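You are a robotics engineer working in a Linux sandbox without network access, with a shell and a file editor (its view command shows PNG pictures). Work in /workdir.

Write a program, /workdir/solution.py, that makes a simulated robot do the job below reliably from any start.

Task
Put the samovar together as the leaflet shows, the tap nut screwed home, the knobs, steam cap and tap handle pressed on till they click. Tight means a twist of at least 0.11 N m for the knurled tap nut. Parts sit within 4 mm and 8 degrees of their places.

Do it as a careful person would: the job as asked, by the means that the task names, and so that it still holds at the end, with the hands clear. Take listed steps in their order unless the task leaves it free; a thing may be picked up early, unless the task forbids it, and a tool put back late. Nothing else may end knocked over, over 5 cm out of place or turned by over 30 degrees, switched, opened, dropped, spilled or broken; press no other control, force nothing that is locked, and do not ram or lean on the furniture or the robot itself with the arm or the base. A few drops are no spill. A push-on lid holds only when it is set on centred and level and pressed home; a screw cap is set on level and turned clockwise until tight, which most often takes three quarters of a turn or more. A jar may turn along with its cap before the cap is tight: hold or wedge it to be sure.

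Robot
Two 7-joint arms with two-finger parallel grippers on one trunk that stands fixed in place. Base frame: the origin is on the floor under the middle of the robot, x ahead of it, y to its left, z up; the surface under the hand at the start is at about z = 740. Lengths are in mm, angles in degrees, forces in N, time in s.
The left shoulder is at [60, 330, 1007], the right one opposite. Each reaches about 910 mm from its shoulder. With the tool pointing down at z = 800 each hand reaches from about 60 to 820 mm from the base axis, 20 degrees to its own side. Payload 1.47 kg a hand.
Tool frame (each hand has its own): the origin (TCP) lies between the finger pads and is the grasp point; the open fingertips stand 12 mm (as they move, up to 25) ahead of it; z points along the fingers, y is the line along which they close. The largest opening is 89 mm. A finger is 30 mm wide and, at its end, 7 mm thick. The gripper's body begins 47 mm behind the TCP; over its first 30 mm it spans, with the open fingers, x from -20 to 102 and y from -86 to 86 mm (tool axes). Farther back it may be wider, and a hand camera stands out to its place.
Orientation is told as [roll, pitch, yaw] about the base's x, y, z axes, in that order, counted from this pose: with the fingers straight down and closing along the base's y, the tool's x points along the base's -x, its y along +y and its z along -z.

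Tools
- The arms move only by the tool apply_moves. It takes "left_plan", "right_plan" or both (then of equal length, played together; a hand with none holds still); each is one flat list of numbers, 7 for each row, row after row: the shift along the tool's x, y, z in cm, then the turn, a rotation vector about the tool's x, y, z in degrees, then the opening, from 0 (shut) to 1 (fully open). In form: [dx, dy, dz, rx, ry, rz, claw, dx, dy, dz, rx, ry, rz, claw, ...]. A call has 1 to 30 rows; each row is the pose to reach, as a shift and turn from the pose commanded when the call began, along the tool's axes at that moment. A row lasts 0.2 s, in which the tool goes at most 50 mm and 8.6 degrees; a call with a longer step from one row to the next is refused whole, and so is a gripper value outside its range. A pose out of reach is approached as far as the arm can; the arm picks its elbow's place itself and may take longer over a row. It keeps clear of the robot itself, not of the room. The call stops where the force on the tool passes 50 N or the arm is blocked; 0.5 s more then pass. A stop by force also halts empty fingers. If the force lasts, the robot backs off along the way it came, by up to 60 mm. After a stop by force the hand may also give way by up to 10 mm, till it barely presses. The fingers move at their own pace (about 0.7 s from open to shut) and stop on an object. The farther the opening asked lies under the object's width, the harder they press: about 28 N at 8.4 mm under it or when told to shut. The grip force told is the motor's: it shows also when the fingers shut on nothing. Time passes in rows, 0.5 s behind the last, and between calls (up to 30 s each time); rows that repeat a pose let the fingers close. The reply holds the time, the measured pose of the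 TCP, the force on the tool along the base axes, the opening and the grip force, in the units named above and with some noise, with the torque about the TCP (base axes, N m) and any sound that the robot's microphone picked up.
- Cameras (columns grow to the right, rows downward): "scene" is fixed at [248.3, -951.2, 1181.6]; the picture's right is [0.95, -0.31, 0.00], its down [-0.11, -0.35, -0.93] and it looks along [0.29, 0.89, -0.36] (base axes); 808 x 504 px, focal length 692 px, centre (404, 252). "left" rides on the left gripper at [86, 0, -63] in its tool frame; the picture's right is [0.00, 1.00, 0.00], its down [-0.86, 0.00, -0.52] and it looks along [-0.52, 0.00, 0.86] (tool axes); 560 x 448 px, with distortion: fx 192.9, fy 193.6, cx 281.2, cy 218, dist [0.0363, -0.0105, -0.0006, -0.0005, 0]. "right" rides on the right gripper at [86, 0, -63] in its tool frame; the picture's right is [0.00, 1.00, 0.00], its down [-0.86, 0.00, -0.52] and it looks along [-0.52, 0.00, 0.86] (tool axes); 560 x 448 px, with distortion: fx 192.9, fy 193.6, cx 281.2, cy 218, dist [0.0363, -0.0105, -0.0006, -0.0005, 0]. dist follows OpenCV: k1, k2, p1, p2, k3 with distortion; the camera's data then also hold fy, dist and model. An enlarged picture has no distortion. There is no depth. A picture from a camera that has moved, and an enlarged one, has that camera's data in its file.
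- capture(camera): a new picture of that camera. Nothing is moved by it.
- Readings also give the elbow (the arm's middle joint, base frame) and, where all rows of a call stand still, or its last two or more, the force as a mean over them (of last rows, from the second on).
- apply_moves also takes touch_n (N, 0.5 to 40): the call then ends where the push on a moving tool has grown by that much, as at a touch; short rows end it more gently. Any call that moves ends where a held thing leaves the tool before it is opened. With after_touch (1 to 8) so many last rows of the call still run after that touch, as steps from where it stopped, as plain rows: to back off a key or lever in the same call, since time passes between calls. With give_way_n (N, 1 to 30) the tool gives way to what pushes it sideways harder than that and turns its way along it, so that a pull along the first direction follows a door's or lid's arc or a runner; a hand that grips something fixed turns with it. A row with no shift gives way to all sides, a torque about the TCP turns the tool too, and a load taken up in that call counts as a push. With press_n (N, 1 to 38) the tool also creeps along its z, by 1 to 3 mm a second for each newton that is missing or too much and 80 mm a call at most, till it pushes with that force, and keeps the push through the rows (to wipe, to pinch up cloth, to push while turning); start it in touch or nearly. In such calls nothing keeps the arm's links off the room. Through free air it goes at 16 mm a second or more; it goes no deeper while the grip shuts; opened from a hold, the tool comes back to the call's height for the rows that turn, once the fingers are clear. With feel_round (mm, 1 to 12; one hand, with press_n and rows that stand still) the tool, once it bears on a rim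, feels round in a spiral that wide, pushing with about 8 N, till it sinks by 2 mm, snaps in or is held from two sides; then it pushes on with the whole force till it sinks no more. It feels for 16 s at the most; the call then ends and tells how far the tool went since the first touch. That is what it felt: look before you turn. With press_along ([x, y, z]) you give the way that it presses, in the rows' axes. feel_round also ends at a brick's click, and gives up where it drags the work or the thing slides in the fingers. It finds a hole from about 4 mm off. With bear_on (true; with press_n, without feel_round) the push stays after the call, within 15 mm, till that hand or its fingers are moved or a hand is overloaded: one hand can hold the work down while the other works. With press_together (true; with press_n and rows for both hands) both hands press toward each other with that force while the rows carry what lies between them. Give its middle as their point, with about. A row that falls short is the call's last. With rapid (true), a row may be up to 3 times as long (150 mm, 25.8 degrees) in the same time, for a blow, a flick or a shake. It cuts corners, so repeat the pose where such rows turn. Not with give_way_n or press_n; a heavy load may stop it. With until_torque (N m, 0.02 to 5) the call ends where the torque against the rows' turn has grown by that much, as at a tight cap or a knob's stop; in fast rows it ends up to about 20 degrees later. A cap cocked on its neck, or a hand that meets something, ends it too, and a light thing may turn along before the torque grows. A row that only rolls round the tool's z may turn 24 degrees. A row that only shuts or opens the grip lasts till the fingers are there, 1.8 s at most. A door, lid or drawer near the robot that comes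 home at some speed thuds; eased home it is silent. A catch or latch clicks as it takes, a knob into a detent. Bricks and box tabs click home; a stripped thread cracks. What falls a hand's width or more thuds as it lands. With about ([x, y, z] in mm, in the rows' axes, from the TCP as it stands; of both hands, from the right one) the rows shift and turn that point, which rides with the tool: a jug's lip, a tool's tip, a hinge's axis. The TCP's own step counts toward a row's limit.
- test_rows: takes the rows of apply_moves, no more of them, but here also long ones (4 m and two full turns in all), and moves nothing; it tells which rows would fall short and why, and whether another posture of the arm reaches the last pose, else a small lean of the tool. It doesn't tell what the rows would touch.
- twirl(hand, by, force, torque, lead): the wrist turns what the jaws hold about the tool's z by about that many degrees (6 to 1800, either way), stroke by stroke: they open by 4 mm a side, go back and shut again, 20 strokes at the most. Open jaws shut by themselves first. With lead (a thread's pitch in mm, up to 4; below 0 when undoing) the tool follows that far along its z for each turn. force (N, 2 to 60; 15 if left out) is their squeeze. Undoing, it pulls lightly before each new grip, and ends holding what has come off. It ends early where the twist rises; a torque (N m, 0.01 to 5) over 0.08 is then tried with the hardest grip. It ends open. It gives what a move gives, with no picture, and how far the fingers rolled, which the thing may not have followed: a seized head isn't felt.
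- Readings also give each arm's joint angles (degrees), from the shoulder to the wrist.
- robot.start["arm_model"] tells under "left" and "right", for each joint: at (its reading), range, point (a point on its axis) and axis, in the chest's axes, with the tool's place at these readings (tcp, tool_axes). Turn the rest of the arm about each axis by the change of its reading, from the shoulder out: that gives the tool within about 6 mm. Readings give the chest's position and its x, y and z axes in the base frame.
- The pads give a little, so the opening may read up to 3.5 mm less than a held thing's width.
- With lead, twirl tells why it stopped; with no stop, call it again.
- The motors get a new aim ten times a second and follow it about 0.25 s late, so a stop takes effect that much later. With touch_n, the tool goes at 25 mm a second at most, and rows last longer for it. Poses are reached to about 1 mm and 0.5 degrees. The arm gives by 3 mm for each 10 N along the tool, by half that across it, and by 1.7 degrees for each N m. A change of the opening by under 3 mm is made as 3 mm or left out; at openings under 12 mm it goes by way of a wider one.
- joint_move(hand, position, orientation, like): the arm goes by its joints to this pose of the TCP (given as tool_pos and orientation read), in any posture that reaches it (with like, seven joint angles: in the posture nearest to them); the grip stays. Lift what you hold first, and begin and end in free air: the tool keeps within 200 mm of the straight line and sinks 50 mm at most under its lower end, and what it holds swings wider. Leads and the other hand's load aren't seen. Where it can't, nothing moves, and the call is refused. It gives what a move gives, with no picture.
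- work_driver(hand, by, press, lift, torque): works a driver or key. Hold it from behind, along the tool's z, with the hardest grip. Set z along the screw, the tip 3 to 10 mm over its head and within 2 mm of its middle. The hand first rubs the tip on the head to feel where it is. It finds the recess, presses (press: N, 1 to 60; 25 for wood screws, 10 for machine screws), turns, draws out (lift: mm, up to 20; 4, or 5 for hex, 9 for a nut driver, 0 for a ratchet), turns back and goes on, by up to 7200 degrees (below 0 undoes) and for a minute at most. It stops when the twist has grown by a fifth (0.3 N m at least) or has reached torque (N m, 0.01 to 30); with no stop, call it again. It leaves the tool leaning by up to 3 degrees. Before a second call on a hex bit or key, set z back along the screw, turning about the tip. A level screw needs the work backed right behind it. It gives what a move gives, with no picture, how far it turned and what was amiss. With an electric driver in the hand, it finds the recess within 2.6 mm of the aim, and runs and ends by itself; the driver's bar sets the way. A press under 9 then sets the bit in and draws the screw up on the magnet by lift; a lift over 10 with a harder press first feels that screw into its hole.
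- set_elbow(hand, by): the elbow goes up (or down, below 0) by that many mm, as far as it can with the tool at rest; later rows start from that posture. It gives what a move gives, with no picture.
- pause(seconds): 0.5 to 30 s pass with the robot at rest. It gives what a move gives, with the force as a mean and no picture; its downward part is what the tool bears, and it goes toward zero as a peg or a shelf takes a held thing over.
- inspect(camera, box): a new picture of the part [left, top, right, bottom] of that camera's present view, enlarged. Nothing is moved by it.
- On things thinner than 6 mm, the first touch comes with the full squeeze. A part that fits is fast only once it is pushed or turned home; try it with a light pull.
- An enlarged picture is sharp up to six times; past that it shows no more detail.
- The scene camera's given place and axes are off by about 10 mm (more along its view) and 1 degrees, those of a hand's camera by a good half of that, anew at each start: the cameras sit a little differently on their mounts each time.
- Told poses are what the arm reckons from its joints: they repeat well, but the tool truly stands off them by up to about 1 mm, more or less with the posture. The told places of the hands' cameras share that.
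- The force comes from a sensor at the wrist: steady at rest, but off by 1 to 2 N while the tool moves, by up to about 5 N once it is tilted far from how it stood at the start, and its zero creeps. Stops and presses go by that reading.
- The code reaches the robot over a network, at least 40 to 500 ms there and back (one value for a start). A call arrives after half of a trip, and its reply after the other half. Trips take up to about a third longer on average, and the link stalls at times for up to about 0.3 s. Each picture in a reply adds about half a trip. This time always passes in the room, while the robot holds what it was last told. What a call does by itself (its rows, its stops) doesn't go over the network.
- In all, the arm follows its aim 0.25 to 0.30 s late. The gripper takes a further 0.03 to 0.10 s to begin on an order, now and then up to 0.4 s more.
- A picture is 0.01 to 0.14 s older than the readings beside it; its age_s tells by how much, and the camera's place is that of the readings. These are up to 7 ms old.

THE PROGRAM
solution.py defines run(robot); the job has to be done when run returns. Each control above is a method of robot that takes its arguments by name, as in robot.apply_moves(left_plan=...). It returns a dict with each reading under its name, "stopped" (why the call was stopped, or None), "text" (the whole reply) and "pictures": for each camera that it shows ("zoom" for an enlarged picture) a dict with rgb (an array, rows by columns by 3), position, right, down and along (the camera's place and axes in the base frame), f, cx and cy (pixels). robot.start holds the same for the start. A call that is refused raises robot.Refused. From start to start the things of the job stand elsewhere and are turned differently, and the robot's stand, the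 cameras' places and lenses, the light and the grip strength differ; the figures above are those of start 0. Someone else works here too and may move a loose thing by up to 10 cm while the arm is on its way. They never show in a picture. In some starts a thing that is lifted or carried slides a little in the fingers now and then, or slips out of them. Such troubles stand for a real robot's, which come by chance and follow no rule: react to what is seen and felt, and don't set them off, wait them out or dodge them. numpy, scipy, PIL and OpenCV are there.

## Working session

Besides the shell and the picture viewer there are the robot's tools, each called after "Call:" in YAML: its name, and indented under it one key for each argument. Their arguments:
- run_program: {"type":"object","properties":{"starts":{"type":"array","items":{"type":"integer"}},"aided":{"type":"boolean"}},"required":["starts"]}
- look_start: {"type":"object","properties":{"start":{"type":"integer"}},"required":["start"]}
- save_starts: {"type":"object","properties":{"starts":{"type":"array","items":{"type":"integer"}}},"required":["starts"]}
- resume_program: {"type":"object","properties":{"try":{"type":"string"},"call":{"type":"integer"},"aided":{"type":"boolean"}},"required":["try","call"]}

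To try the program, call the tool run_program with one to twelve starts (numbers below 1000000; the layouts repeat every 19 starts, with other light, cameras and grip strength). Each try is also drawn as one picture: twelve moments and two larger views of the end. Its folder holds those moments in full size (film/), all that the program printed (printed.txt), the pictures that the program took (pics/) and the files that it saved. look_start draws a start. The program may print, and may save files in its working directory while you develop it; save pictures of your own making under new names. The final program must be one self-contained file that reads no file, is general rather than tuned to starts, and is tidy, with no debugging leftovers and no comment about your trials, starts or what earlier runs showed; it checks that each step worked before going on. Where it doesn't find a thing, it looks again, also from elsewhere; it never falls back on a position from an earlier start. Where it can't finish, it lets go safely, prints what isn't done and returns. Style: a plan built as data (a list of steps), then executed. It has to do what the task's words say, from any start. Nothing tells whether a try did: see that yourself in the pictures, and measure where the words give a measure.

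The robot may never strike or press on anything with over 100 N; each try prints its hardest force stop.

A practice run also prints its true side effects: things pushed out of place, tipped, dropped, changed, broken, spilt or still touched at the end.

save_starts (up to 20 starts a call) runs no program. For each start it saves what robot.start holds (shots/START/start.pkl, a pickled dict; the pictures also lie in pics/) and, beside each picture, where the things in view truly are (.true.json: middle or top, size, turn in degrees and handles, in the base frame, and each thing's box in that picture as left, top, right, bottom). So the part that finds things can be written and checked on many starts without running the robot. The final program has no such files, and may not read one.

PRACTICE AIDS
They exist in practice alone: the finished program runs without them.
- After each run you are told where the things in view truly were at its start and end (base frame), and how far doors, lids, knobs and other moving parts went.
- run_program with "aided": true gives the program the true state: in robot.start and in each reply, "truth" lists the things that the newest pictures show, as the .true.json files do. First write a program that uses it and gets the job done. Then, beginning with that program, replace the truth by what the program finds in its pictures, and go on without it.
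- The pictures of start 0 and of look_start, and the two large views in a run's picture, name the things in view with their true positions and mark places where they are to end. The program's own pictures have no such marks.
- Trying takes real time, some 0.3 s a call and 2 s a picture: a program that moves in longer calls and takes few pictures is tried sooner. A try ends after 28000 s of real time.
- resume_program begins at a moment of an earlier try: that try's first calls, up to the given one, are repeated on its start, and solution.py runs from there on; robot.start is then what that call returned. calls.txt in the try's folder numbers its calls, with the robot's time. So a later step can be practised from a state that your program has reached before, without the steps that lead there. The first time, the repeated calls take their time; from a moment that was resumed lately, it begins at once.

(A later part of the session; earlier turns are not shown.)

```bash
cd /workdir && cat src/a_geometry.py src/b_parts.py
```

```text
"""Put the samovar together as the leaflet shows.

The parts are described as turned shapes.  Their edges are fitted to the hand cameras' pictures,
on the trays, in the fingers and on the samovar.  PLAN lists the leaflet's steps; each is picked,
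carried, seated and checked before the next begins.  Lengths are in mm, angles in degrees.
"""
from contextlib import suppress
from copy import copy
from dataclasses import dataclass, field
from itertools import product

import cv2
import numpy as np
from scipy.optimize import least_squares
from scipy.spatial import KDTree
from scipy.spatial.transform import Rotation

TABLE_Z = 740.0
TRAY_FLOOR = 4.0
FULL_OPENING = 88.8
EX, EY, EZ = np.eye(3)


# ---------------------------------------------------------------- poses

def unit(v):
    return v / np.maximum(np.linalg.norm(v, axis=-1, keepdims=True), 1e-9)


def turn(axis, degrees):
    return cv2.Rodrigues(np.radians(np.asarray(axis, float) * degrees))[0]


def rotvec(rotation):
    return Rotation.from_matrix(rotation).as_rotvec(degrees=True)


def angle_between(a, b):
    return float(np.degrees(np.arctan2(np.linalg.norm(np.cross(a, b)), np.dot(a, b))))


def swing(a, b):
    """The shortest rotation that takes direction a to direction b."""
    axis = np.cross(a, b)
    return turn(unit(axis) if np.linalg.norm(axis) > 1e-9 else EX, angle_between(a, b))


def heading(v):
    return float(np.degrees(np.arctan2(v[1], v[0])))


def wrapped(degrees):
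    return (degrees + 180.0) % 360.0 - 180.0


def pose(position=(0, 0, 0), rotation=None):
    matrix = np.eye(4)
    matrix[:3, 3] = position
    if rotation is not None:
        matrix[:3, :3] = rotation
    return matrix


def inverse(frame):
    return pose(-frame[:3, :3].T @ frame[:3, 3], frame[:3, :3].T)


def carry(frame, points):
    return np.asarray(points, float) @ frame[:3, :3].T + frame[:3, 3]


def local(frame, points):
    return (np.asarray(points, float) - frame[:3, 3]) @ frame[:3, :3]


def shifted(frame, shift):
    return pose(frame[:3, 3] + shift, frame[:3, :3])


def nudged(frame, step):
    """The frame shifted by step[:3] and turned about its own origin by the vector step[3:]."""
    return pose(frame[:3, 3] + step[:3], turn(step[3:], 1.0) @ frame[:3, :3])


def turned(frame, point, rotation):
    return pose(point, rotation) @ pose(-np.asarray(point)) @ frame


def difference(frame, origin):
    return np.r_[frame[:3, 3] - origin[:3, 3], rotvec(frame[:3, :3] @ origin[:3, :3].T)]


# ---------------------------------------------------------------- shapes

class Lathe:
    """A solid of revolution.  Its closed profile of (radius, height) runs up the outside."""

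    def __init__(self, profile, colour, at=(0, 0, 0), axis=EZ, crease=24.0, drawn=True):
        self.colour, self.crease, self.drawn = colour, crease, drawn
        self.frame = pose(at, swing(EZ, unit(np.asarray(axis, float))))
        self.start = np.array(profile, float)
        self.run = np.roll(self.start, -1, axis=0) - self.start
        self.length = np.linalg.norm(self.run, axis=1)
        self.normal = unit(self.run[:, ::-1] * [1, -1])
        self.real = 2 * self.start[:, 0] + self.run[:, 0] > 0
        before = np.roll(self.normal, 1, axis=0)
        self.bend = np.degrees(np.arctan2(
            before[:, 0] * self.normal[:, 1] - before[:, 1] * self.normal[:, 0],
            (before * self.normal).sum(1)))
        self.middle = (self.start[:, 1].min() + self.start[:, 1].max()) / 2
        self.reach = np.linalg.norm(self.start - [0, self.middle], axis=1).max()

    def moved(self, motion):
        other = copy(self)
        other.frame = motion @ self.frame
        return other

    @staticmethod
    def spun(flat, azimuth):
        radius, height, azimuth = np.broadcast_arrays(flat[..., 0], flat[..., 1], azimuth)
        return np.stack([radius * np.cos(azimuth), radius * np.sin(azimuth), height], -1)

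    def edges(self, eye, spacing):
        """Points, tangents and an outline flag along the outlines and creases that face the eye."""
        away, azimuth = np.hypot(eye[0], eye[1]), np.arctan2(eye[1], eye[0])
        gain = self.normal[:, 0] * away
        bias = (self.normal * ([0, eye[2]] - self.start)).sum(1)
        found = [np.zeros((0, 7))]
        for i, corner in enumerate(self.start):
            if corner[0] > 0:
                around = np.linspace(0, 2 * np.pi, int(max(10, 6.3 * corner[0] / spacing)), False)
                facing = [gain[k] * np.cos(around) + bias[k] > 0 for k in (i - 1, i)]
                outline = (facing[0] ^ facing[1]) & (self.bend[i] > 0)
                keep = outline | (facing[0] & facing[1] & (abs(self.bend[i]) > self.crease))
                around = around[keep] + azimuth
                found.append(np.c_[self.spun(corner, around),
                                   self.spun(EX[:2], around + np.pi / 2), outline[keep]])
            if self.real[i] and abs(bias[i]) < abs(gain[i]):
                count = int(max(1, self.length[i] / spacing))
                flat = corner + np.outer((np.arange(count) + 0.5) / count, self.run[i])
                for side in (-1, 1):
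                    around = azimuth + side * np.arccos(-bias[i] / gain[i])
                    tangent = self.spun(self.run[i] / self.length[i], np.full(count, around))
                    found.append(np.c_[self.spun(flat, around), tangent, np.ones(count)])
        found = np.vstack(found)
        return found[:, :3], found[:, 3:6], found[:, 6] > 0

    def hides(self, eye, points):
        """Whether the solid lies between the eye and each point."""
        rays = unit(eye - points)
        hidden = np.linalg.norm(np.cross(EZ * self.middle - points, rays), axis=1) < self.reach
        p, d = points[hidden], rays[hidden]
        start, run, normal = self.start[self.real], self.run[self.real], self.normal[self.real]
        level = (normal * start).sum(1) - np.outer(p[:, 2], normal[:, 1])
        slope = -np.outer(d[:, 2], normal[:, 1])
        square = normal[:, 0] ** 2
        a = np.outer((d[:, :2] ** 2).sum(1), square) - slope ** 2
        b = np.outer((p[:, :2] * d[:, :2]).sum(1), square) - level * slope
        c = np.outer((p[:, :2] ** 2).sum(1), square) - level ** 2
        a[np.abs(a) < 1e-12] = 1e-12
        discriminant = b * b - a * c
        root = np.sqrt(np.maximum(discriminant, 0))
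        distance = np.linalg.norm(eye - p, axis=1)[:, None]
        hit = np.zeros(len(p), bool)
        for t in ((-b - root) / a, (-b + root) / a):
            radial = np.hypot(p[:, :1] + t * d[:, :1], p[:, 1:2] + t * d[:, 1:2]) - start[:, 0]
            axial = p[:, 2:] + t * d[:, 2:] - start[:, 1]
            along = (radial * run[:, 0] + axial * run[:, 1]) / (run ** 2).sum(1)
            off = np.abs(radial * normal[:, 0] + axial * normal[:, 1])
            hit |= ((t > 0.8) & (t < distance) & (along >= 0) & (along <= 1) & (off < 0.01)).any(1)
        hidden[hidden] = hit
        return hidden

    def skin(self, spacing):
        """Points and normals spread evenly over the surface."""
        points, normals = [], []
        for i in np.flatnonzero(self.real):
            count = int(np.ceil(self.length[i] / spacing))
            for flat in self.start[i] + np.outer((np.arange(count) + 0.5) / count, self.run[i]):
                around = np.linspace(0, 2 * np.pi, int(max(4, 6.3 * flat[0] / spacing)), False)
                points.append(self.spun(flat, around + i))
                normals.append(self.spun(self.normal[i], around + i))
        return carry(self.frame, np.vstack(points)), np.vstack(normals) @ self.frame[:3, :3].T

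    def corners(self, spacing):
        """Points round each convex corner of the profile."""
        return carry(self.frame, np.vstack([
            self.spun(flat, np.linspace(0, 2 * np.pi, 4 * int(3 + 1.3 * flat[0] / spacing), False))
            for flat in self.start[(self.bend > 0) & (self.start[:, 0] > 0)]]))


def rod(a, b, radius, colour, drawn=True):
    axis = np.subtract(b, a)
    length = np.linalg.norm(axis)
    return Lathe([(0, 0), (radius, 0), (radius, length), (0, length)], colour, a, axis, drawn=drawn)


def torus(at, axis, radius, thickness, colour):
    around = np.linspace(0, 2 * np.pi, 12, False)
    return Lathe(np.c_[radius + thickness * np.cos(around), thickness * np.sin(around)],
                 colour, at, axis, crease=90.0)


class Shape:
    """A part's shape: lathes in the part's own frame, whose origin is the middle of its foot."""

    def __init__(self, *lathes):
        self.lathes = lathes
        corners = np.vstack([lathe.corners(5.0) for lathe in lathes])
        self.height = corners[:, 2].max()
        self.centre = EZ * self.height / 2
        self.radius = np.linalg.norm(corners - self.centre, axis=1).max()
        skins = [lathe.skin(np.clip(self.radius / 7, 2.5, 7.0)) for lathe in lathes]
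        self.skin, self.normals = (np.vstack(parts) for parts in zip(*skins))
        self.colours = np.repeat([lathe.colour for lathe in lathes], [len(s[0]) for s in skins])
        self.cloud = np.vstack([corners, self.skin])

    def hides(self, eye, points):
        hidden = np.zeros(len(points), bool)
        for lathe in self.lathes:
            hidden[~hidden] = lathe.hides(local(lathe.frame, eye), local(lathe.frame, points[~hidden]))
        return hidden

    def edges(self, eye, spacing):
        found = []
        for lathe in self.lathes:
            if lathe.drawn:
                points, tangents, outline = lathe.edges(local(lathe.frame, eye), spacing)
                found.append((carry(lathe.frame, points), tangents @ lathe.frame[:3, :3].T, outline))
        return [np.concatenate(parts) for parts in zip(*found)]


def tip_ahead(opening):
    """How far the fingertips stand ahead of the TCP: they swing on links 55 mm long."""
    return float(np.sqrt(55.0 ** 2 - (opening / 2 - 9.0) ** 2) - 30.0)


def hand_boxes(opening):
    """The hand as boxes (low corner, high corner) in the tool frame; the pads come first."""
    y, tip = opening / 2, tip_ahead(opening)
    finger = [((-15.5, y, tip - 38), (15.5, y + 6.5, tip)),
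              ((-8, y, tip - 52), (8, y + 12.5, tip - 8)),
              ((-15, min(y + 4, 40), -47), (15, y + 17, tip - 40)),
              ((-8, y + 10, -50), (8, y + 32, tip - 52)),
              ((-7, 30, -85), (7, min(y + 51, 86), tip - 59 - min(opening / 3, 10)))]
    boxes = []
    for low, high in finger:
        boxes += [(low, high), ((low[0], -high[1], low[2]), (high[0], -low[1], high[2]))]
    boxes += [((-21, -49, -85), (21, 49, -47)), ((-30, -25, -85), (30, 25, -47)),
              ((-37, -48, -180), (37, 48, -85)), ((-56, -17, -118), (-30, 17, -82)),
              ((72, -15, -100), (109, 15, -62)), ((30, -10, -125), (88, 10, -85)),
              ((-55, -55, -290), (55, 55, -180))]
    return np.array(boxes, float)


def needed_lift(tool, boxes, cloud, margin, least=-np.inf):
    """How far the tool has to rise till its boxes keep the margin from the cloud, and from then on."""
    boxes = boxes + [[-margin], [margin]]
    middles, halves = carry(tool, boxes.mean(1)), np.ptp(boxes, axis=1) @ np.abs(tool[:3, :3].T) / 2
    cloud = cloud[((cloud > (middles - halves).min(0) + [0, 0, least])
                   & (cloud < (middles + halves).max(0) + [0, 0, np.inf])).all(1)]
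    x, y, z = cloud.T.copy()
    down, lift = 1e-9 - tool[2, :3], least
    for (low, high), middle, half in zip(boxes, middles, halves):
        near = (np.abs(x - middle[0]) < half[0]) & (np.abs(y - middle[1]) < half[1]) & (z > middle[2] - half[2] + lift)
        if near.any():
            points = local(tool, cloud[near])
            first, second = (low - points) / down, (high - points) / down
            enter, leave = np.minimum(first, second).max(1), np.maximum(first, second).min(1)
            lift = leave[enter < leave].max(initial=lift)
    return lift


def lowest(tool, boxes):
    return tool[2, 3] + (boxes * tool[2, :3]).min(1).sum(1).min()


# ---------------------------------------------------------------- the parts

BRASS, COPPER, BLACK, PALE = range(4)

# Places on the body, whose tap points along its -y, and on the lid, whose vent does too.
RING_AT = np.array([0.0, -143.0, 0.0])
TAP_AT = np.array([0.0, -118.3, 0.0])
FORK_X, FORK_Y, FORK_Z = 104.5, 27.0, 130.0
PIN_X, VENT_Y, BOSS_Z = 52.0, -50.0, 13.0


def chain(points, radius, colour):
    return [rod(a, b, radius, colour) for a, b in zip(points, points[1:])]


def fork(side, y):
    return [rod((side * 68, y, 124.2), (side * 112, y, 124.2), 2.8, BRASS),
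            *[rod((side * x, y, 127), (side * x, y, 137), 1.9, BRASS) for x in (FORK_X - 5.8, FORK_X + 5.8)]]


def stud(at, boss, radius, top):
    return Lathe([(0, 9), (boss, 9), (boss, BOSS_Z), (radius, BOSS_Z), (radius, top - 0.8),
                  (radius - 0.8, top), (0, top)], BRASS, at)


SHAPES = {
    "body": Shape(
        Lathe([(0, 5), (46, 5), (46, 11), (27, 21), (27, 36.4), (44.9, 44.7), (60.5, 60.9), (68.1, 74.9),
               (71.7, 93.8), (71.6, 111), (70.5, 126), (66.2, 150), (63, 150), (68.5, 110), (66, 80),
               (57, 62), (47, 52), (26, 52), (26, 59), (24, 59), (22, 55), (22, 52), (0, 52)],
              BRASS, crease=40.0),
        Lathe([(0, 43.5), (4.4, 43.5), (5.4, 57.6), (10, 62), (10, 88), (8, 88), (7, 87), (7, 66), (0, 66)],
              BRASS, TAP_AT),
        Lathe([(22.8, 4), (25.2, 4), (25.2, 7.2), (23, 7.2)], BRASS, RING_AT),
        rod((0, -66, 73.5), (0, -110, 73.5), 6, BRASS),
        *[rod((0, y, 0), (0, y, 4), radius, BRASS, drawn=False) for y, radius in ((0, 70), (-80, 55), (-141, 44))],
        *[lathe for side, y in product((-1, 1), (-FORK_Y, FORK_Y)) for lathe in fork(side, y)]),
    "drip bowl": Shape(Lathe([(0, 0), (21.5, 0), (22, 5), (27.9, 13.7), (29, 27), (27, 27), (26.3, 14.7),
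                              (20, 5), (0, 5)], COPPER, crease=35.0)),
    "tap cone": Shape(Lathe([(0, 0), (5, 0), (6.5, 1.5), (6.5, 22), (5, 22), (5, 45), (4, 46), (0, 46)], PALE)),
    "tap nut": Shape(Lathe([(10.5, 0), (13.5, 0), (13.5, 12), (5.5, 12), (5.5, 9), (10.5, 9)], BRASS)),
    "tap handle": Shape(Lathe([(0, 11), (5.2, 11), (5.2, 0), (8.5, 0), (8.5, 16), (0, 16)], BRASS),
                        torus((0, 0, 27), EY, 12.9, 2.85, BRASS)),
    "grip": Shape(Lathe([(0, 9), (6.6, 9), (8.9, 13), (8.9, 49), (6.6, 53), (0, 53)], COPPER, crease=50.0),
                  rod((0, 0, 0), (0, 0, 9), 2.7, PALE), rod((0, 0, 53), (0, 0, 62), 2.7, PALE)),
    "fire tube": Shape(Lathe([(18.5, 0), (21, 0), (21, 140), (18.5, 140)], COPPER)),
    "basket": Shape(Lathe([(0, 0), (17.5, 0), (17.5, 35), (15.5, 35), (15.5, 3), (3, 3), (3, 62), (6.4, 64),
                           (6.4, 74), (4.4, 76), (0, 76)], BLACK)),
    "lid": Shape(Lathe([(22, 0), (62, 0), (62, 5), (68, 5), (68, 8.7), (26, 16), (26, 30), (22, 30)], BRASS),
                 stud((-PIN_X, 0, 0), 7, 2.8, 22), stud((PIN_X, 0, 0), 7, 2.8, 22),
                 stud((0, VENT_Y, 0), 8.5, 5.2, 20)),
    "steam cap": Shape(Lathe([(0, 9), (5.4, 9), (5.4, 0), (8.5, 0), (8.5, 10), (5, 14), (0, 14)], COPPER)),
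    "knob": Shape(Lathe([(0, 11), (3, 11), (3, 0), (7, 0), (7, 5.5), (10, 11), (10, 18), (6, 22), (0, 22)], BLACK)),
    "crown": Shape(Lathe([(22, 0), (25, 0), (25, 17.5), (36, 28), (36, 39.5), (38, 42), (35.5, 42), (33, 32),
                          (22, 32), (22, 17), (17, 14), (17, 10), (22, 10)], BRASS)),
    "teapot": Shape(
        Lathe([(0, 0), (30, 0), (30, 6), (40, 15.8), (43.7, 28), (42.2, 39.4), (35.4, 51.9), (27, 59),
               (27, 70), (23.5, 70), (23.5, 58), (40, 28), (0, 4)], PALE, crease=50.0),
        *chain([(40, 0, 21), (56, 0, 32), (62, 0, 50), (70, 0, 61)], 5.0, PALE),
        *chain([(-34, 0, 51), (-57, 0, 53), (-68, 0, 40), (-62, 0, 23), (-38, 0, 14)], 4.3, PALE)),
    "strainer": Shape(Lathe([(0, 0), (19.2, 0), (22.5, 36), (26.5, 36), (26.5, 45), (22, 45), (20.4, 44), (18, 3),
                             (0, 3)], PALE, crease=40.0)),
    "teapot lid": Shape(Lathe([(0, 0), (19.3, 0), (19.3, 6), (26, 6), (26, 8.7), (5, 15.2), (8.3, 22),
                               (8.2, 26.3), (4.5, 30), (0, 30)], PALE, crease=60.0)),
}

# The tray of the small parts has a round nest and two pairs of rails.
FITTINGS_AT = (-95.0, -25.0, TRAY_FLOOR)
FITTINGS = Shape(Lathe([(7, 0), (12, 0), (12, 8), (7, 8)], PALE),
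                 *[rod((-14, y, 2), (14, y, 2), 1.6, PALE) for y in (57.5, 72.5, 112.5, 127.5)])
```

```bash
cd /workdir && cat src/c_vision.py src/d_search.py
```

```text
# ---------------------------------------------------------------- seeing

BINS = 8


@dataclass(eq=False)
class Thing:
    name: str
    shape: Shape
    frame: np.ndarray = None
    seated: bool = False
    astray: bool = False
    sunk: float = 0.0

    @property
    def centre(self):
        return carry(self.frame, self.shape.centre)

    @property
    def lean(self):
        return angle_between(self.frame[:3, 2], EZ)

    @property
    def cloud(self):
        return carry(self.frame, self.shape.cloud)

    def at(self, frame):
        return Thing(self.name, self.shape, frame)


def told_camera(picture):
    u, _, v = np.linalg.svd(np.transpose([picture["right"], picture["down"], picture["along"]]))
    return pose(picture["position"], u @ v)


@dataclass(eq=False)
class Mount:
    """A hand camera's told place on the tool, its colour balance, and its true place relative to the told one."""
    told: np.ndarray
    balance: np.ndarray
    error: np.ndarray = field(default_factory=pose)


def stitched(pictures):
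    """One picture out of several enlarged ones that were taken from the same place."""
    f = float(np.mean([picture["f"] for picture in pictures]))
    spans = np.array([(np.array([(0, 0), p["rgb"].shape[1::-1]]) - [p["cx"], p["cy"]]) * f / p["f"]
                      for p in pictures])
    low = spans[:, 0].min(0) + 8
    size = tuple((spans[:, 1].max(0) - 8 - low).astype(int))
    total = weight = 1e-9
    for picture, span in zip(pictures, spans):
        scale = f / picture["f"]
        warp = np.c_[np.eye(2) * scale, span[0] - low + (scale - 1) / 2]
        share = np.outer(*[np.bartlett(n) + 1e-3 for n in picture["rgb"].shape[:2]]).astype(np.float32)
        rgb, share = (cv2.warpAffine(image, warp, size, flags=cv2.INTER_CUBIC, borderMode=cv2.BORDER_REPLICATE)
                      for image in (np.ascontiguousarray(picture["rgb"]), share))
        total, weight = total + rgb * share[..., None] ** 2, weight + share[..., None] ** 2
    return {**pictures[-1], "rgb": np.rint(total / weight), "f": f, "cx": -low[0], "cy": -low[1]}


class View:
    """An enlarged picture of a hand camera."""

    def __init__(self, picture, mount, opening):
        self.rgb = np.ascontiguousarray(picture["rgb"], np.uint8)
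        self.size = np.array(self.rgb.shape[1::-1])
        self.f = float(picture["f"])
        self.middle = np.array([picture["cx"], picture["cy"]]) - 0.5
        self.told, self.mount, self.opening = told_camera(picture), mount, opening
        self.wobble = np.zeros(6)
        self.tones = cv2.GaussianBlur(5 * (self.rgb + np.float32(10)) ** 0.7, (0, 0), 0.9)
        self._edge_distances = self._colours = None

    @property
    def tool(self):
        return self.told @ inverse(self.mount.told)

    @property
    def camera(self):
        return nudged(self.told @ self.mount.error, self.wobble)

    @property
    def eye(self):
        return self.camera[:3, 3]

    def pixels(self, points):
        seen = local(self.camera, points)
        return self.middle + self.f * seen[..., :2] / np.maximum(seen[..., 2:], 1e-3)

    def rays(self, pixels):
        flat = (np.asarray(pixels, float) - self.middle) / self.f
        return np.concatenate([flat, np.ones_like(flat[..., :1])], -1) @ self.camera[:3, :3].T

    def on_level(self, pixels, height):
        rays, eye = self.rays(pixels), self.eye
        return eye + rays * (height - eye[2]) / np.minimum(rays[..., 2:], -1e-3)

    def holds(self, pixels, border=3):
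        return ((pixels >= border) & (pixels < self.size - 1 - border)).all(-1)

    def scale(self, point):
        """Pixels to the mm at that point."""
        return self.f / max(local(self.camera, point)[2], 20.0)

    def behind_hand(self, points):
        eye = local(self.tool, self.eye)
        rays = (local(self.tool, points) - eye)[:, None, None] + 1e-9
        crossings = (hand_boxes(self.opening)[:12] + [[-1.5], [1.5]] - eye) / rays
        enter, leave = crossings.min(2).max(2), crossings.max(2).min(2)
        return ((enter < leave) & (enter < 1) & (leave > 0)).any(1)

    def sees(self, points, things):
        """Whether each point is in the picture, hidden neither by the hand nor by the things."""
        clear, eye = self.holds(self.pixels(points)), self.eye
        clear[clear] = ~self.behind_hand(points[clear])
        rays = unit(points - eye)
        for thing in things:
            near = clear & (np.linalg.norm(np.cross(thing.centre - eye, rays), axis=1) < thing.shape.radius)
            if near.any():
                clear[near] = ~thing.shape.hides(local(thing.frame, eye), local(thing.frame, points[near]))
        return clear

    def edges_of(self, thing, others=(), spacing=6.0):
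        """The thing's visible edge points, and the edges' normals in the picture."""
        spacing = np.clip(spacing / self.scale(thing.centre), thing.shape.radius / 60, thing.shape.radius / 6)
        points, tangents, outline = thing.shape.edges(local(thing.frame, self.eye), spacing)
        points, tangents = carry(thing.frame, points), tangents @ thing.frame[:3, :3].T
        clear = self.sees(points, [thing] + [other for other in others if other is not thing])
        along = unit(self.pixels(points[clear] + 0.1 * tangents[clear]) - self.pixels(points[clear]))
        return points[clear], along[:, ::-1] * [1, -1], outline[clear]

    def sample(self, image, pixels):
        return cv2.remap(image, pixels.astype(np.float32), None, cv2.INTER_LINEAR,
                         borderMode=cv2.BORDER_REPLICATE)

    def steps_across(self, pixels, normals, reach):
        """The three strongest steps in tone along each normal: their offsets and their weights."""
        offsets = np.arange(-reach - 2, reach + 3)
        line = pixels[:, None] + offsets[:, None] * normals[:, None]
        aside = (normals[:, ::-1] * [1, -1])[:, None]
        tones = sum(self.sample(self.tones, line + k * aside) for k in (-1.5, 0, 1.5)) / 3
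        slope = np.linalg.norm(tones[:, 2:] - tones[:, :-2], axis=2) / 2
        before, here, after = slope[:, :-2], slope[:, 1:-1], slope[:, 2:]
        peaks = np.where((here >= before) & (here > after) & (here > 1.2), here, 0)
        fine = offsets[2:-2] + 0.5 * (after - before) / np.maximum(2 * here - before - after, 1e-6)
        best = np.argsort(-peaks, axis=1)[:, :3]
        strength = np.take_along_axis(peaks, best, 1)
        return (np.where(strength > 0, np.take_along_axis(fine, best, 1), 1e4),
                strength ** 2 / (strength ** 2 + 4.0 ** 2))

    @property
    def edge_distances(self):
        """For each direction, the distance to the nearest edge that runs so, in quarter pixels."""
        if self._edge_distances is None:
            tones = cv2.GaussianBlur(self.tones, (0, 0), 0.7)
            dx, dy = (cv2.Sobel(tones, cv2.CV_32F, k, 1 - k) for k in (1, 0))
            channel = np.argmax(dx * dx + dy * dy, axis=2)[..., None]
            dx, dy = (np.take_along_axis(d, channel, 2)[..., 0] for d in (dx, dy))
            low = max(9.0, 2.0 * np.percentile(np.hypot(dx, dy), 40))
            edges = cv2.Canny((4 * dx).astype(np.int16), (4 * dy).astype(np.int16),
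                              4 * low, 8 * low, L2gradient=True) > 0
            direction = np.arctan2(dy, dx) / np.pi * BINS
            maps = []
            for k in range(BINS):
                alike = edges & (np.abs((direction - k + BINS / 2) % BINS - BINS / 2) < 1.0)
                distance = cv2.distanceTransform((~alike).astype(np.uint8), cv2.DIST_L2, 3)
                maps.append(np.minimum(distance, 63).astype(np.float32) * 4)
            self._edge_distances = np.array(maps).astype(np.uint8)
        return self._edge_distances

    def colour_distance(self, points, colour):
        """How many pixels each point lies from a patch of that colour."""
        if self._colours is None:
            smooth = cv2.GaussianBlur(self.rgb.astype(np.float32), (0, 0), 1.0) * self.mount.balance
            hue, saturation, value = cv2.split(cv2.cvtColor(smooth.astype(np.float32), cv2.COLOR_RGB2HSV))
            hue, chroma = wrapped(hue), saturation * value
            glare = (value > 0.9 * np.percentile(value, 99.9)) & (saturation < 0.25)
            masks = {BRASS: glare | (hue < 85) & (chroma > 12) & (((hue > 36) & (saturation > 0.25))
                                                                  | ((hue > 12) & (saturation > 0.68))),
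                     COPPER: (hue > -25) & (chroma > 10) & (((hue < 21) & (saturation > 0.2))
                                                            | ((hue < 30) & (saturation > 0.55))),
                     BLACK: (value < 120) & (chroma < 14 + 0.15 * value),
                     PALE: (value > 50) & (saturation < 0.25)}
            self._colours = np.array([
                np.minimum(cv2.distanceTransform(1 - cv2.medianBlur(masks[k].astype(np.uint8), 3),
                                                 cv2.DIST_L2, 3), 255) for k in sorted(masks)], np.uint8)
        pixels = np.rint(np.clip(self.pixels(points), 0, self.size - 1)).astype(int)
        return self._colours[colour, pixels[:, 1], pixels[:, 0]]

    def edge_support(self, points, normals, slack):
        """How well each edge point lies on an edge of the picture, from 0 to 1."""
        pixels = np.rint(np.clip(self.pixels(points), 0, self.size - 1)).astype(int)
        direction = np.rint(np.arctan2(normals[:, 1], normals[:, 0]) / np.pi * BINS).astype(int) % BINS
        falloff = np.exp(-0.5 * (np.arange(256, dtype=np.float32) / 4 / slack) ** 2)
        return falloff[self.edge_distances[direction, pixels[..., 1], pixels[..., 0]]]


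def edge_rows(view, points, normals, pivot):
    """How far the edge points move across their edges, in pixels, per mm and degree of the thing."""
    camera = view.camera
    seen = local(camera, points)
    pull = np.c_[normals, -(normals * seen[:, :2]).sum(1) / seen[:, 2]] * view.f / seen[:, 2:]
    pull = pull @ camera[:3, :3].T
    return np.c_[pull, np.radians(np.cross(points - pivot, pull))]


def fit(things, views, spread, others=(), reaches=(2.0, 1.2, 0.7, 0.4), mount=None, pivot=None):
    """Move the things until their edges lie on those in the views.

    spread tells how far they may be from where they are now, along and about the pivot's axes.
    With a mount, that camera's true place is fitted along with them.
    """
    pivots = [pose(thing.centre) if pivot is None else pivot for thing in things]
    expected = [inverse(about) @ thing.frame for about, thing in zip(pivots, things)]
    moves = np.zeros((len(things), 6))
    slack = np.concatenate([*[spread] * len(things), *[[0.3] * 3 + [0.04] * 3 if mount else [1e-3] * 6] * len(views),
                            [8.0] * 3 + [0.8] * 3 if mount else [1e-3] * 6])
    for reach in reaches:
        matches = []
        for (i, thing), (j, view) in product(enumerate(things), enumerate(views)):
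            points, normals, _ = view.edges_of(thing, others)
            if len(points) > 8:
                scale, pixels = view.scale(thing.centre), view.pixels(points)
                span = int(np.clip(reach * scale, 2, 40))
                offsets, weights = view.steps_across(pixels, normals, span)
                worth = min(1.0, 40 / len(points)) / (0.2 + (0.2 * scale) ** 2 + (span / 8) ** 2)
                matches.append((i, j, local(thing.frame, points), normals, span,
                                (pixels * normals).sum(1)[:, None] + offsets, worth * weights))
        for _ in range(5):
            normal = np.diag(slack ** -2.0)
            drift = np.concatenate([*moves, *[view.wobble * bool(mount) for view in views],
                                    difference(mount.error, pose()) if mount else np.zeros(6)])
            push = -drift / slack ** 2
            for i, j, own, normals, span, found, weights in matches:
                view, points = views[j], carry(things[i].frame, own)
                misses = found - (view.pixels(points) * normals).sum(1)[:, None]
                trust = weights / (1 + (misses / (0.5 + span / 3)) ** 2) ** 2
                miss = np.take_along_axis(misses, trust.argmax(1)[:, None], 1)[:, 0]
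                by_thing = edge_rows(view, points, normals, carry(pivots[i], moves[i, :3]))
                by_camera = -edge_rows(view, points, normals, view.eye)
                rows = np.c_[by_thing @ np.kron(np.eye(2), pivots[i][:3, :3]), by_camera,
                             by_camera @ np.kron(np.eye(2), view.told[:3, :3])]
                where = (6 * np.array([[i], [len(things) + j], [len(things) + len(views)]]) + range(6)).ravel()
                weighted = rows.T * trust.max(1)
                normal[np.ix_(where, where)] += weighted @ rows
                push[where] += weighted @ miss
            steps = np.linalg.solve(normal, push).reshape(-1, 6)
            moves += steps[:len(things)]
            for thing, about, move, frame in zip(things, pivots, moves, expected):
                thing.frame = about @ nudged(pose(), move) @ frame
            if mount:
                for view, step in zip(views, steps[len(things):]):
                    view.wobble = view.wobble + step
                mount.error = nudged(mount.error, steps[-1])


# ---------------------------------------------------------------- finding things

TRAY_SIZE, TRAY_CORNER, TRAY_EDGE_Z, TRAY_RIM_Z = np.array([300.8, 280.8]), 14.0, 3.0, 8.0
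ON_A_LEVEL = [4.0, 4.0, 0.7, 0.3, 0.3, 8.0]
LYING = [4.0, 4.0, 0.4, 1.0, 1.0, 8.0]
ANY_WAY = [4.0, 4.0, 3.0, 8.0, 8.0, 8.0]


def blueness(view):
    red, _, blue = cv2.split(cv2.GaussianBlur(view.rgb * view.mount.balance, (0, 0), 1.2))
    return (blue - red) / (blue + red + 20)


def tray_region(view, near):
    """The outline, in pixels, of the tray-sized blue patch that lies nearest to a point."""
    mask = cv2.morphologyEx((blueness(view) > 0.08).astype(np.uint8), cv2.MORPH_OPEN, np.ones((5, 5)))
    patches = []
    for outline in cv2.findContours(mask, cv2.RETR_EXTERNAL, cv2.CHAIN_APPROX_SIMPLE)[0]:
        ground = view.on_level(outline[:, 0], TABLE_Z + TRAY_FLOOR)[:, :2].astype(np.float32)
        middle, sides, _ = cv2.minAreaRect(ground)
        if cv2.contourArea(ground) > 0.2 * TRAY_SIZE.prod() and max(sides) < 1.5 * TRAY_SIZE[0]:
            patches.append((np.linalg.norm(np.subtract(middle, near[:2])), np.array(middle), outline))
    distance, middle, outline = min(patches, key=lambda patch: patch[0], default=(np.inf, None, None))
    return (middle, outline) if distance < 320 else (None, None)


def tray_border(view, near):
    """Pixels where the tray's blue meets the table's wood."""
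    _, outline = tray_region(view, near)
    if outline is None:
        return np.zeros((0, 2))
    blue = blueness(view)
    band = cv2.polylines(np.zeros(blue.shape, np.uint8), [cv2.convexHull(outline)], True, 1, 21)
    wood = np.percentile(blue[band > 0], 20)
    cool = (blue > 0.4 * wood).astype(np.uint8)
    border = cool - cv2.erode(cool, cv2.getStructuringElement(cv2.MORPH_CROSS, (3, 3)))
    for beside, size in ((blue > 0.08, 13), (blue < 0.65 * wood, 9)):
        border &= cv2.dilate(beside.astype(np.uint8), np.ones((size, size)))
    return np.argwhere(border & band)[::5, ::-1]


def beyond_tray(tray, points):
    """How far the points lie outside the tray's outline; negative inside."""
    out = np.abs(local(tray, points)[..., :2]) - TRAY_SIZE / 2 + TRAY_CORNER
    return np.linalg.norm(np.maximum(out, 0), axis=-1) + np.minimum(out.max(-1), 0) - TRAY_CORNER


def fit_tray(views, middle):
    """Fit the tray's place and, with it, how the camera of these views sits on its mount."""
    mount, borders = views[0].mount, [tray_border(view, middle) for view in views]

    def misses(x):
        mount.error = nudged(pose(), x[:6])
        ground = np.vstack([view.on_level(b, TABLE_Z + TRAY_EDGE_Z) for view, b in zip(views, borders)])
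        return np.r_[beyond_tray(pose([*x[6:8], TABLE_Z], turn(EZ, x[8])), ground), x[:3] / 8, x[3:6]]

    fits = []
    for yaw in (0, 30, 60, 90, 120, 150):
        fits.append(least_squares(misses, np.r_[np.zeros(6), middle, yaw], loss="cauchy", f_scale=6, max_nfev=25))
    best = min(fits, key=lambda result: result.cost)
    for scale in (2.0, 0.7):
        best = least_squares(misses, best.x, loss="cauchy", f_scale=scale)
    on_outline = np.abs(misses(best.x)) < 2.0
    yaw = (best.x[8] + 90) % 180 - 90
    return pose([*best.x[6:8], TABLE_Z], turn(EZ, yaw)) if on_outline.sum() > 200 else None


def likeness(thing, views, others=()):
    """How well the views bear out the thing in its place, from 0 to 1; None if they don't show it."""
    edges, weights, colours = [], [], []
    for view in views:
        points, normals, outline = view.edges_of(thing, others)
        if len(points) > 12:
            edges.append(view.edge_support(points, normals, max(1.1, 0.35 * view.scale(thing.centre))))
            weights.append(np.where(outline, 1.0, 0.4))
            every = slice(None, None, 1 + len(thing.shape.skin) // 300)
            skin = carry(thing.frame, thing.shape.skin[every])
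            seen = view.sees(skin, [thing, *others])
            colours.append(view.colour_distance(skin[seen], thing.shape.colours[every][seen]) < 1.5)
    if not edges:
        return None
    colours = np.concatenate(colours)
    tint = min(1.0, 0.6 + colours.sum() / max(len(colours), 1))
    return tint * float(np.average(np.concatenate(edges), weights=np.concatenate(weights)))


def shift_scores(thing, views, shifts, step, others=()):
    """The summed support of the thing's edges for each shift of it, and the most that it could be."""
    total, count = np.zeros(len(shifts)), 8.0
    for view in views:
        points, normals, outline = view.edges_of(thing, others, spacing=7.0)
        every = slice(None, None, 1 + len(points) // 150)
        weights = np.where(outline[every], 1.0, 0.4)
        slack = max(1.2, 0.6 * step * view.scale(thing.centre))
        total += view.edge_support(points[every] + shifts[:, None], normals[every], slack) @ weights
        count += weights.sum()
    return total, count


def grid(half, step, axes=(EX, EY)):
    line = step * np.arange(-round(half / step), round(half / step) + 1)
    return np.array(list(product(line, repeat=len(axes)))) @ np.array(axes)


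def settle(thing, views, spread, others=(), half=4.0, axes=(EX, EY), turns=(np.eye(3),), pivot=None):
    """Search round the thing's supposed pose, fit it there and tell its likeness."""
    step = max(0.7, half / 10)
    shifts, tried = grid(half, step, axes), []
    for rotation in turns:
        frame = turned(thing.frame, thing.centre if pivot is None else pivot[:3, 3], rotation)
        support, most = shift_scores(thing.at(frame), views, shifts, step, others)
        far = np.linalg.norm(shifts, axis=1) / half + min(1.0, np.linalg.norm(rotvec(rotation)) / 4)
        evidence = support - (0.25 + 0.01 * far) * most
        tried.append((evidence.max(), shifted(frame, shifts[evidence.argmax()])))
    thing.frame = max(tried, key=lambda item: item[0])[1]
    fit([thing], views, spread, others, pivot=pivot)
    return likeness(thing, views, others) or 0.0


def resting_ways(shape):
    """The rotations in which a shape can rest on a level, upright first, each with its height."""
    side = np.c_[shape.cloud[:, 1], shape.cloud[:, 2]]
    hull = cv2.approxPolyDP(cv2.convexHull(side.astype(np.float32)), 0.3, True)[:, 0].astype(float)
    weight = shape.skin.mean(0)[1:]
    ways = []
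    for a, b in zip(hull, np.roll(hull, -1, axis=0)):
        down = unit(a + (b - a) * np.dot(weight - a, b - a) / np.dot(b - a, b - a) - weight)
        if 0 < np.dot(weight - a, b - a) < np.dot(b - a, b - a) and down[0] < 0.02 and np.linalg.norm(b - a) > 7:
            ways.append(np.degrees(np.arctan2(abs(down[0]), -down[1])))
    return [turn(EX, tilt) for tilt in sorted(set(np.round(ways)))]


def search(thing, views, tilts, middle, half, floor, others):
    """Where round a point the views show this kind of thing best: (likeness, frame), best first."""
    shape, step, cell = thing.shape, np.clip(thing.shape.radius / 8, 2.0, 5.0), 80.0
    round_shape = Shape(shape.lathes[0])
    guesses = []
    for tilt, corner in product(tilts, grid(half, cell) + [*middle[:2], 0]):
        standing = abs(tilt[2, 2]) > 0.99
        centres = corner + grid(cell / 2, step)
        centres[:, 2] = floor(centres) - ((shape.cloud - shape.centre) @ tilt[2]).min()
        votes, shown = np.zeros((2, len(centres)))
        for view in views:
            if view.sees(centres[len(centres) // 2][None], ())[0]:
                held = view.holds(view.pixels(centres))
                shown += held
                votes += held & (view.colour_distance(centres, shape.colours[0])
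                                 < min(0.7 * shape.radius, 25 if standing else 8) * view.scale(centres[0]))
        centres = centres[(votes > 0.6 * shown) & (shown >= min(2, len(views)))]
        for other in others:
            centres = centres[~inside(other, centres)]
        for yaw in (0,) if standing else range(0, 360, 15):
            if len(centres):
                frame = pose(centres.mean(0), turn(EZ, yaw) @ tilt) @ pose(-shape.centre)
                shifts = centres - centres.mean(0)
                support, most = shift_scores(Thing("", round_shape if standing else shape, frame), views, shifts, step)
                guesses.append((support.max() / most, thing.at(shifted(frame, shifts[support.argmax()]))))
    found, visited = [], []
    for _, guess in sorted(guesses, key=lambda item: -item[0]):
        if len(visited) < 6 and sum(np.linalg.norm(guess.centre - seen) < 15 for seen in visited) < 2:
            visited.append(guess.centre)
            standing = abs(guess.frame[2, 2]) > 0.99
            yaws = range(0, 360, 4) if standing and len(shape.lathes) > 1 and len(visited) < 3 else (0,)
            score = settle(guess, views, ON_A_LEVEL if standing else LYING, others, half=step * 0.7,
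                           turns=[turn(EZ, yaw) for yaw in (yaws if standing else (-8, -4, 0, 4, 8))])
            found.append((score, guess.frame))
    return sorted(found, key=lambda item: -item[0])


def inside(thing, points):
    """Whether the points lie in the cylinder round the thing's main lathe."""
    own, profile = local(thing.frame, points), thing.shape.lathes[0].start
    return ((np.hypot(own[:, 0], own[:, 1]) < profile[:, 0].max() + 2)
            & (own[:, 2] > -3) & (own[:, 2] < thing.shape.height + 5) & (thing.name != "body"))
```

```bash
cd /workdir && cat dev/debug.py dev/f.sh lg dev/ed.py dev/dv.py; ls runs/016_start51 | grep -v '^o\|^state' ; cat runs/016_start51/printed.txt | head -40
```

```text
# ======== development wrapper (not part of the final program)
import pickle, time, sys, base64, traceback
np.set_printoptions(suppress=True, precision=2, linewidth=200)
class DBG: rec=[]; calls=0; t0=time.time(); f=None; n=0; truth=None; A=None; t=0
def log(*a):
    if DBG.f is None: DBG.f=open('log.txt','w')
    print(f'[{DBG.calls} {DBG.t:.0f}s r{time.time()-DBG.t0:.0f}]',*a,file=DBG.f,flush=True)
TN={'copper drip bowl':'drip bowl','tap cone':'tap cone','wooden handle grip':'grip','copper fire tube':'fire tube','charcoal basket':'basket','samovar lid':'lid','samovar crown':'crown','china teapot':'teapot','tea strainer':'strainer','china teapot lid':'teapot lid','knurled tap nut':'tap nut','tap handle':'tap handle','black lid knob':'knob','samovar body':'body'}
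class Spy:
    def __init__(s,r): s.r=r; s.start=r.start; s.Refused=r.Refused
    def __getattr__(s,n):
        def f(**k):
            r=getattr(s.r,n)(**k); DBG.calls+=1; DBG.t=r.get('t',DBG.t)
            if r.get('truth'): DBG.truth=r['truth']
            DBG.rec.append((DBG.calls,n,k,{a:b for a,b in r.items() if a!='pictures'}))
            if n not in('inspect','capture'):
                h='left' if 'left_plan' in k or k.get('hand')=='left' else 'right'
                ex=[l for l in r['text'].split('\n') if not l.startswith(('left_','right_','chest','t:')) and 'joints allow' not in l]
                o={a:(b if np.isscalar(b) else '.') for a,b in k.items() if not a.endswith('_plan')}
                if h+'_tool_pos' in r: log('   ',h[0],len(k.get(h+'_plan',[]))//7,o or '',r[h+'_tool_pos'],r[h+'_orientation'],'F',r[h+'_contact_force'],'Tz',r[h+'_wrist_torque'][2],'w',r[h+'_gripper_width'],r[h+'_grip_force'],'j7',r[h+'_joint angles'][6],'|'.join(ex))
                else: log('   ',n,'|'.join(ex))
            return r
        return f
def draw(view,things,gamma=.7):
    im=(255*(view.rgb/255.)**gamma).astype('u1')
    for t in things[0]:
        P,n,o=view.edges_of(t,things[1])
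        for q,oo in zip(view.pixels(P),o): cv2.circle(im,(int(q[0]*16),int(q[1]*16)),14,(0,255,0) if oo else (255,0,255),-1,cv2.LINE_AA,4)
    return im
def terr(t):
    c=t.centre if t.name!='body' else carry(t.frame,[0,-54,75])
    L=[(c-q['centre'],q['tilt'],q['yaw']) for q in DBG.truth or [] if TN.get(q['name'])==t.name]
    return min(L,key=lambda e:np.linalg.norm(e[0]),default='')
_settle=settle
def settle(thing,views,spread,others=(),**k):
    b=thing.frame; s=_settle(thing,views,spread,others,**k); who=sys._getframe(1).f_code.co_name
    if who!='search':
        DBG.n+=1; name=f'o{DBG.calls:03d}_{DBG.n}_{who}_{thing.name.replace(" ","")}'
        log('  see',who,thing.name,round(s,2),'moved',difference(thing.frame,b),'at',thing.frame[:3,3],'lean %.1f'%thing.lean,'err',terr(thing))
        cv2.imwrite(name+'.jpg',draw(views[-1],([thing],others))[...,::-1])
        v=views[-1]; pickle.dump(dict(png=cv2.imencode('.jpg',v.rgb,[1,97,cv2.IMWRITE_JPEG_SAMPLING_FACTOR,cv2.IMWRITE_JPEG_SAMPLING_FACTOR_444])[1],f=v.f,middle=v.middle,told=v.told,mount=vars(v.mount),opening=v.opening,name=thing.name,before=b,after=thing.frame,spread=spread,k=k,others=[(o.name,o.frame) for o in others],truth=DBG.truth),open(name+'.pk','wb'))
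    return s
_search=search
def search(thing,*a):
    r=_search(thing,*a); log('  search',thing.name,np.array([x[0] for x in r[:4]]),*((r[0][1][:3,3],'lean %.0f'%thing.at(r[0][1]).lean,terr(thing.at(r[0][1]))) if r else ())); return r
_pt=plan_transfer
def plan_transfer(bench,thing,*a,**k):
    return _pt(bench,thing,*a,**k)
def snapshot(tag):
    b=DBG.A.bench
    S=dict(things=[(t.frame,t.seated,t.astray) for t in b.things+[b.fittings]],bench={k:v for k,v in vars(b).items() if k not in('things','hands','body','parked','fittings')},parked=[h.side for h in b.parked],calls=DBG.calls,
       hands=[dict(mount=vars(h.mount),opening=h.opening,reply={k:v for k,v in h.reply.items() if k not in('pictures','truth')}) for h in b.hands])
    pickle.dump(S,open(f'state{DBG.calls}.pkl','wb')); log('== state',tag)
def restore(robot,path,start):
    S=pickle.loads(base64.b64decode(path)); st=pickle.loads(base64.b64decode(start))
    for p in st['pictures'].values(): p['rgb']=np.zeros(p['rgb'],'u1')
    robot.start=st; A=DBG.A=Assembly(robot); b=A.bench; DBG.calls=S['calls']
    for t,s in zip(b.things+[b.fittings],S['things']): t.frame,t.seated,t.astray=s
    vars(b).update(S['bench']); b.parked={h for h in b.hands if h.side in S['parked']}
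    for h,d in zip(b.hands,S['hands']):
        vars(h.mount).update(d['mount']); h.opening=d['opening']; h.reply=d['reply']
    return A
def _wrap(name):
    g=getattr(Assembly,name)
    def f(self,*a,**k):
        DBG.A=self
        if name=='do': snapshot(a[0].part); log('mounts',*[difference(h.mount.error,pose()) for h in self.bench.hands]) if a[0] is PLAN[0] else 0
        if name=='pick': w=a[0]; log('  plan',w.thing.name,w.hand.side,'cost %.1f tilt %.0f>%.0f open %.0f'%(w.cost,*[angle_between((f@w.grasp)[:3,2],-EZ)*np.sign((f@w.grasp)[2,0]) for f in (w.thing.frame,w.goal)],w.opening),'to',w.goal[:3,3])
        if name=='follow_slide': h0=a[0].hold
        try: r=g(self,*a,**k)
        except self.troubles as e:
            if name in('place','click','screw','put_by','prepare'): log('!! trouble in',name,e)
            raise
        if name=='set_in': log('  set',a[0].part,'proud %.2f'%self.proud(a[0],a[1].held))
        if name=='follow_slide' and h0 is not a[0].hold: c=pose(a[0].held.shape.centre); log('!  slid',a[0].held.name,difference(a[0].hold@c,h0@c))
        return r
    setattr(Assembly,name,f)
for _n in ('do','pick','set_in','place','click','screw','put_by','prepare','follow_slide'): _wrap(_n)
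_run=run
def run(robot):
    start=robot.start
    try: main(Spy(robot))
    except Exception: log(traceback.format_exc()); print(traceback.format_exc()[-900:])
    if DBG.A: snapshot('end')
    pickle.dump((start,DBG.rec),open('rec.pkl','wb'))
def main(robot): _run(robot)
f () 
{ 
    W=175 ./lg $1 $2 $3 | sed -E 's/ j7 [-0-9.]+//; s/\{.press_n[^}]*\}/FEEL/; s/ w [0-9.]+ [0-9.]+//; s/see ([a-z_]+) ([a-z ]+) ([0-9.]+) \[[^]]*\]/\1 \3/'
}
#!/bin/bash
# lg run_dir from_call to_call [grep -v pattern]
awk -v a=$2 -v b=$3 '{n=substr($1,2)+0} n>=a&&n<=b' runs/$1/log.txt | sed -E 's/ [0-9]+s r[0-9]+\]/]/; s/array//; s/stopped in row ([0-9]+).*changed by as much.*/TOUCH\1/; s/ +/ /g; s/, /,/g; s/\[ /[/g; s/ \]/]/g; s/\{.touch_n.: ([0-9.]+)\}/t\1/; s/ Tz -?0\.0[0-2]? / /; s/ moved / /' | grep -Ev "${4:-XXXX}" | cut -c1-${W:-190}
def sub(p,a,b):
    p='/workdir/'+p; s=open(p).read(); assert s.count(a)==1,(p,a,s.count(a)); open(p,'w').write(s.replace(a,b))
def span(p,a,z,b):
    "replace from a up to (not including) z; z=None: to the end"
    p='/workdir/'+p; s=open(p).read(); assert s.count(a)==1,(p,a,s.count(a)); i=s.index(a); j=len(s) if z is None else s.index(z,i+1); open(p,'w').write(s[:i]+b+s[j:])
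import pickle,glob,sys,time,json
for _f in sorted(glob.glob('/workdir/src/*.py')): exec(compile(open(_f).read(),_f,'exec'))
np.set_printoptions(suppress=True,precision=2,linewidth=200)
_a=np.arctan2(.5171,.8559)
NOM=pose([86.2,0,-63.4],np.array([[0,1,0],[-np.cos(_a),0,-np.sin(_a)],[-np.sin(_a),0,np.cos(_a)]]).T)
def draw(view,things,S=1,gamma=.7):
    im=(255*(view.rgb/255.)**gamma).astype('u1'); im=cv2.resize(im,None,fx=S,fy=S,interpolation=cv2.INTER_CUBIC)
    for t in things:
        P,n,o=view.edges_of(t,things)
        for q,oo in zip((view.pixels(P)+.5)*S-.5,o): cv2.circle(im,(int(q[0]*16),int(q[1]*16)),14,(0,255,0) if oo else (255,0,255),-1,cv2.LINE_AA,4)
    return im
def sheet(ims,cols,out='/workdir/v/a.jpg',w=None):
    if w: ims=[cv2.resize(i,(w,int(i.shape[0]*w/i.shape[1])),interpolation=cv2.INTER_AREA) for i in ims]
    H=max(i.shape[0] for i in ims); W=max(i.shape[1] for i in ims)
    A=np.zeros((H*((len(ims)+cols-1)//cols),W*cols,3),'u1')
    for k,i in enumerate(ims): A[k//cols*H:k//cols*H+i.shape[0],k%cols*W:k%cols*W+i.shape[1]]=i
    cv2.imwrite(out,A[...,::-1],[1,90])
NAMES={'copper drip bowl':'bowl','tap cone':'cone','wooden handle grip':'grip','copper fire tube':'tube','charcoal basket':'basket','samovar lid':'lid','samovar crown':'crown','china teapot':'teapot','tea strainer':'strainer','china teapot lid':'potlid','knurled tap nut':'nut','tap handle':'handle','black lid knob':'knob','samovar body':'body'}
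TN={'copper drip bowl':'drip bowl','tap cone':'tap cone','wooden handle grip':'grip','copper fire tube':'fire tube','charcoal basket':'basket','samovar lid':'lid','samovar crown':'crown','china teapot':'teapot','tea strainer':'strainer','china teapot lid':'teapot lid','knurled tap nut':'tap nut','tap handle':'tap handle','black lid knob':'knob','samovar body':'body'}
def mkview(d):
    v=View.__new__(View); vars(v).update(d); v.mount=Mount(**{'balance':np.ones(3),**d['mount']})
    if 'png' in d: v.rgb=cv2.imdecode(d['png'],1); v.size=np.array(v.rgb.shape[1::-1]); v.wobble=np.zeros(6)
    v.tones=cv2.GaussianBlur(5*(v.rgb+np.float32(10))**0.7,(0,0),0.9); v._edge_distances=v._colours=None; return v
def loadsv(s):
    D=pickle.load(open(f'/tmp/sv{s}.pkl','rb')); D['views']=[[mkview(v) for v in vs] for vs in D['views']]
    D['things']=[Thing(n,SHAPES[n],f) for n,f in D['things'] if f is not None]; return D
def loadpk(f):
    d=pickle.load(open(f,'rb')); v=mkview(d); return v,Thing(d['name'],SHAPES[d['name']],d['after']),[Thing(n,SHAPES[n],f) for n,f in d['others']],d
def crop(v,c,half,things=(),W=200):
    S=3; im=draw(v,things,S); p=v.pixels(np.array(c,float))*S; h=half*v.scale(np.array(c,float))*S
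    return cv2.warpAffine(im,np.array([[W/2/h,0,W/2-p[0]*W/2/h],[0,W/2/h,W/2-p[1]*W/2/h]]),(W,W))
def loadstate(d,call=None):
    class R: Refused=ValueError
    d='/workdir/runs/'+d; R.start=pickle.load(open(d+'/rec.pkl','rb'))[0]; A=Assembly(R); b=A.bench
    call=call or min(int(f.split('state')[-1][:-4]) for f in glob.glob(d+'/state*.pkl')); S=pickle.load(open(f'{d}/state{call}.pkl','rb'))
    for t,s in zip(b.things+[b.fittings],S['things']): t.frame,t.seated,t.astray=s
    vars(b).update(S['bench']); b.parked={h for h in b.hands if h.side in S['parked']}
    for h,x in zip(b.hands,S['hands']): vars(h.mount).update(x['mount']); h.opening=x['opening']; h.reply=x['reply']
    return A
def topview(b,x0=150,x1=950,y0=-560,y1=560,S=1):
    im=np.full((int((x1-x0)*S),int((y1-y0)*S),3),255,'u1'); P=b.cloud(); P=P[np.argsort(P[:,2])]
    C=cv2.applyColorMap(np.clip(np.sqrt(np.maximum(P[:,2]-740,0))*16,0,255).astype('u1')[:,None],cv2.COLORMAP_TURBO)[:,0,::-1]
    for p,c in zip(P,C): cv2.circle(im,(int((y1-p[1])*S),int((x1-p[0])*S)),1,c.tolist(),-1)
    return im
calls.txt
film
film.png
log.txt
pics
printed.txt
rec.pkl
solution.py
Trouble: the place of the drip bowl is not to be seen
Trouble: the drip bowl is no longer where it was
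Trouble: the drip bowl is no longer where it was
Trouble: the left hand was stopped in row 3 (left hand): the force on the tool changed by as much as was asked; the commanded pose now lies on the row's line, as far along as the tool got
Trouble: the left hand was stopped in row 3 (left hand): the force on the tool changed by as much as was asked; the commanded pose now lies on the row's line, as far along as the tool got
Trouble: the left hand was stopped in row 3 (left hand): the force on the tool changed by as much as was asked; the commanded pose now lies on the row's line, as far along as the tool got
Trouble: the left hand was stopped in row 3 (left hand): the force on the tool changed by as much as was asked; the commanded pose now lies on the row's line, as far along as the tool got
Trouble: the left hand was stopped in row 3 (left hand): the force on the tool changed by as much as was asked; the commanded pose now lies on the row's line, as far along as the tool got
Trouble: the left hand was stopped in row 3 (left hand): the force on the tool changed by as much as was asked; the commanded pose now lies on the row's line, as far along as the tool got
Trouble: the left hand was stopped in row 3 (left hand): the force on the tool changed by as much as was asked; the commanded pose now lies on the row's line, as far along as the tool got
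Trouble: the left hand was stopped in row 3 (left hand): the force on the tool changed by as much as was asked; the commanded pose now lies on the row's line, as far along as the tool got
Trouble: the left hand was stopped in row 3 (left hand): the force on the tool changed by as much as was asked; the commanded pose now lies on the row's line, as far along as the tool got
Given up: the left hand was stopped in row 3 (left hand): the force on the tool changed by as much as was asked; the commanded pose now lies on the row's line, as far along as the tool got.  Not done: drip bowl, tap cone, tap nut, tap handle, grip, grip, fire tube, basket, lid, steam cap, knob, knob, crown, teapot, strainer, teapot lid.
```

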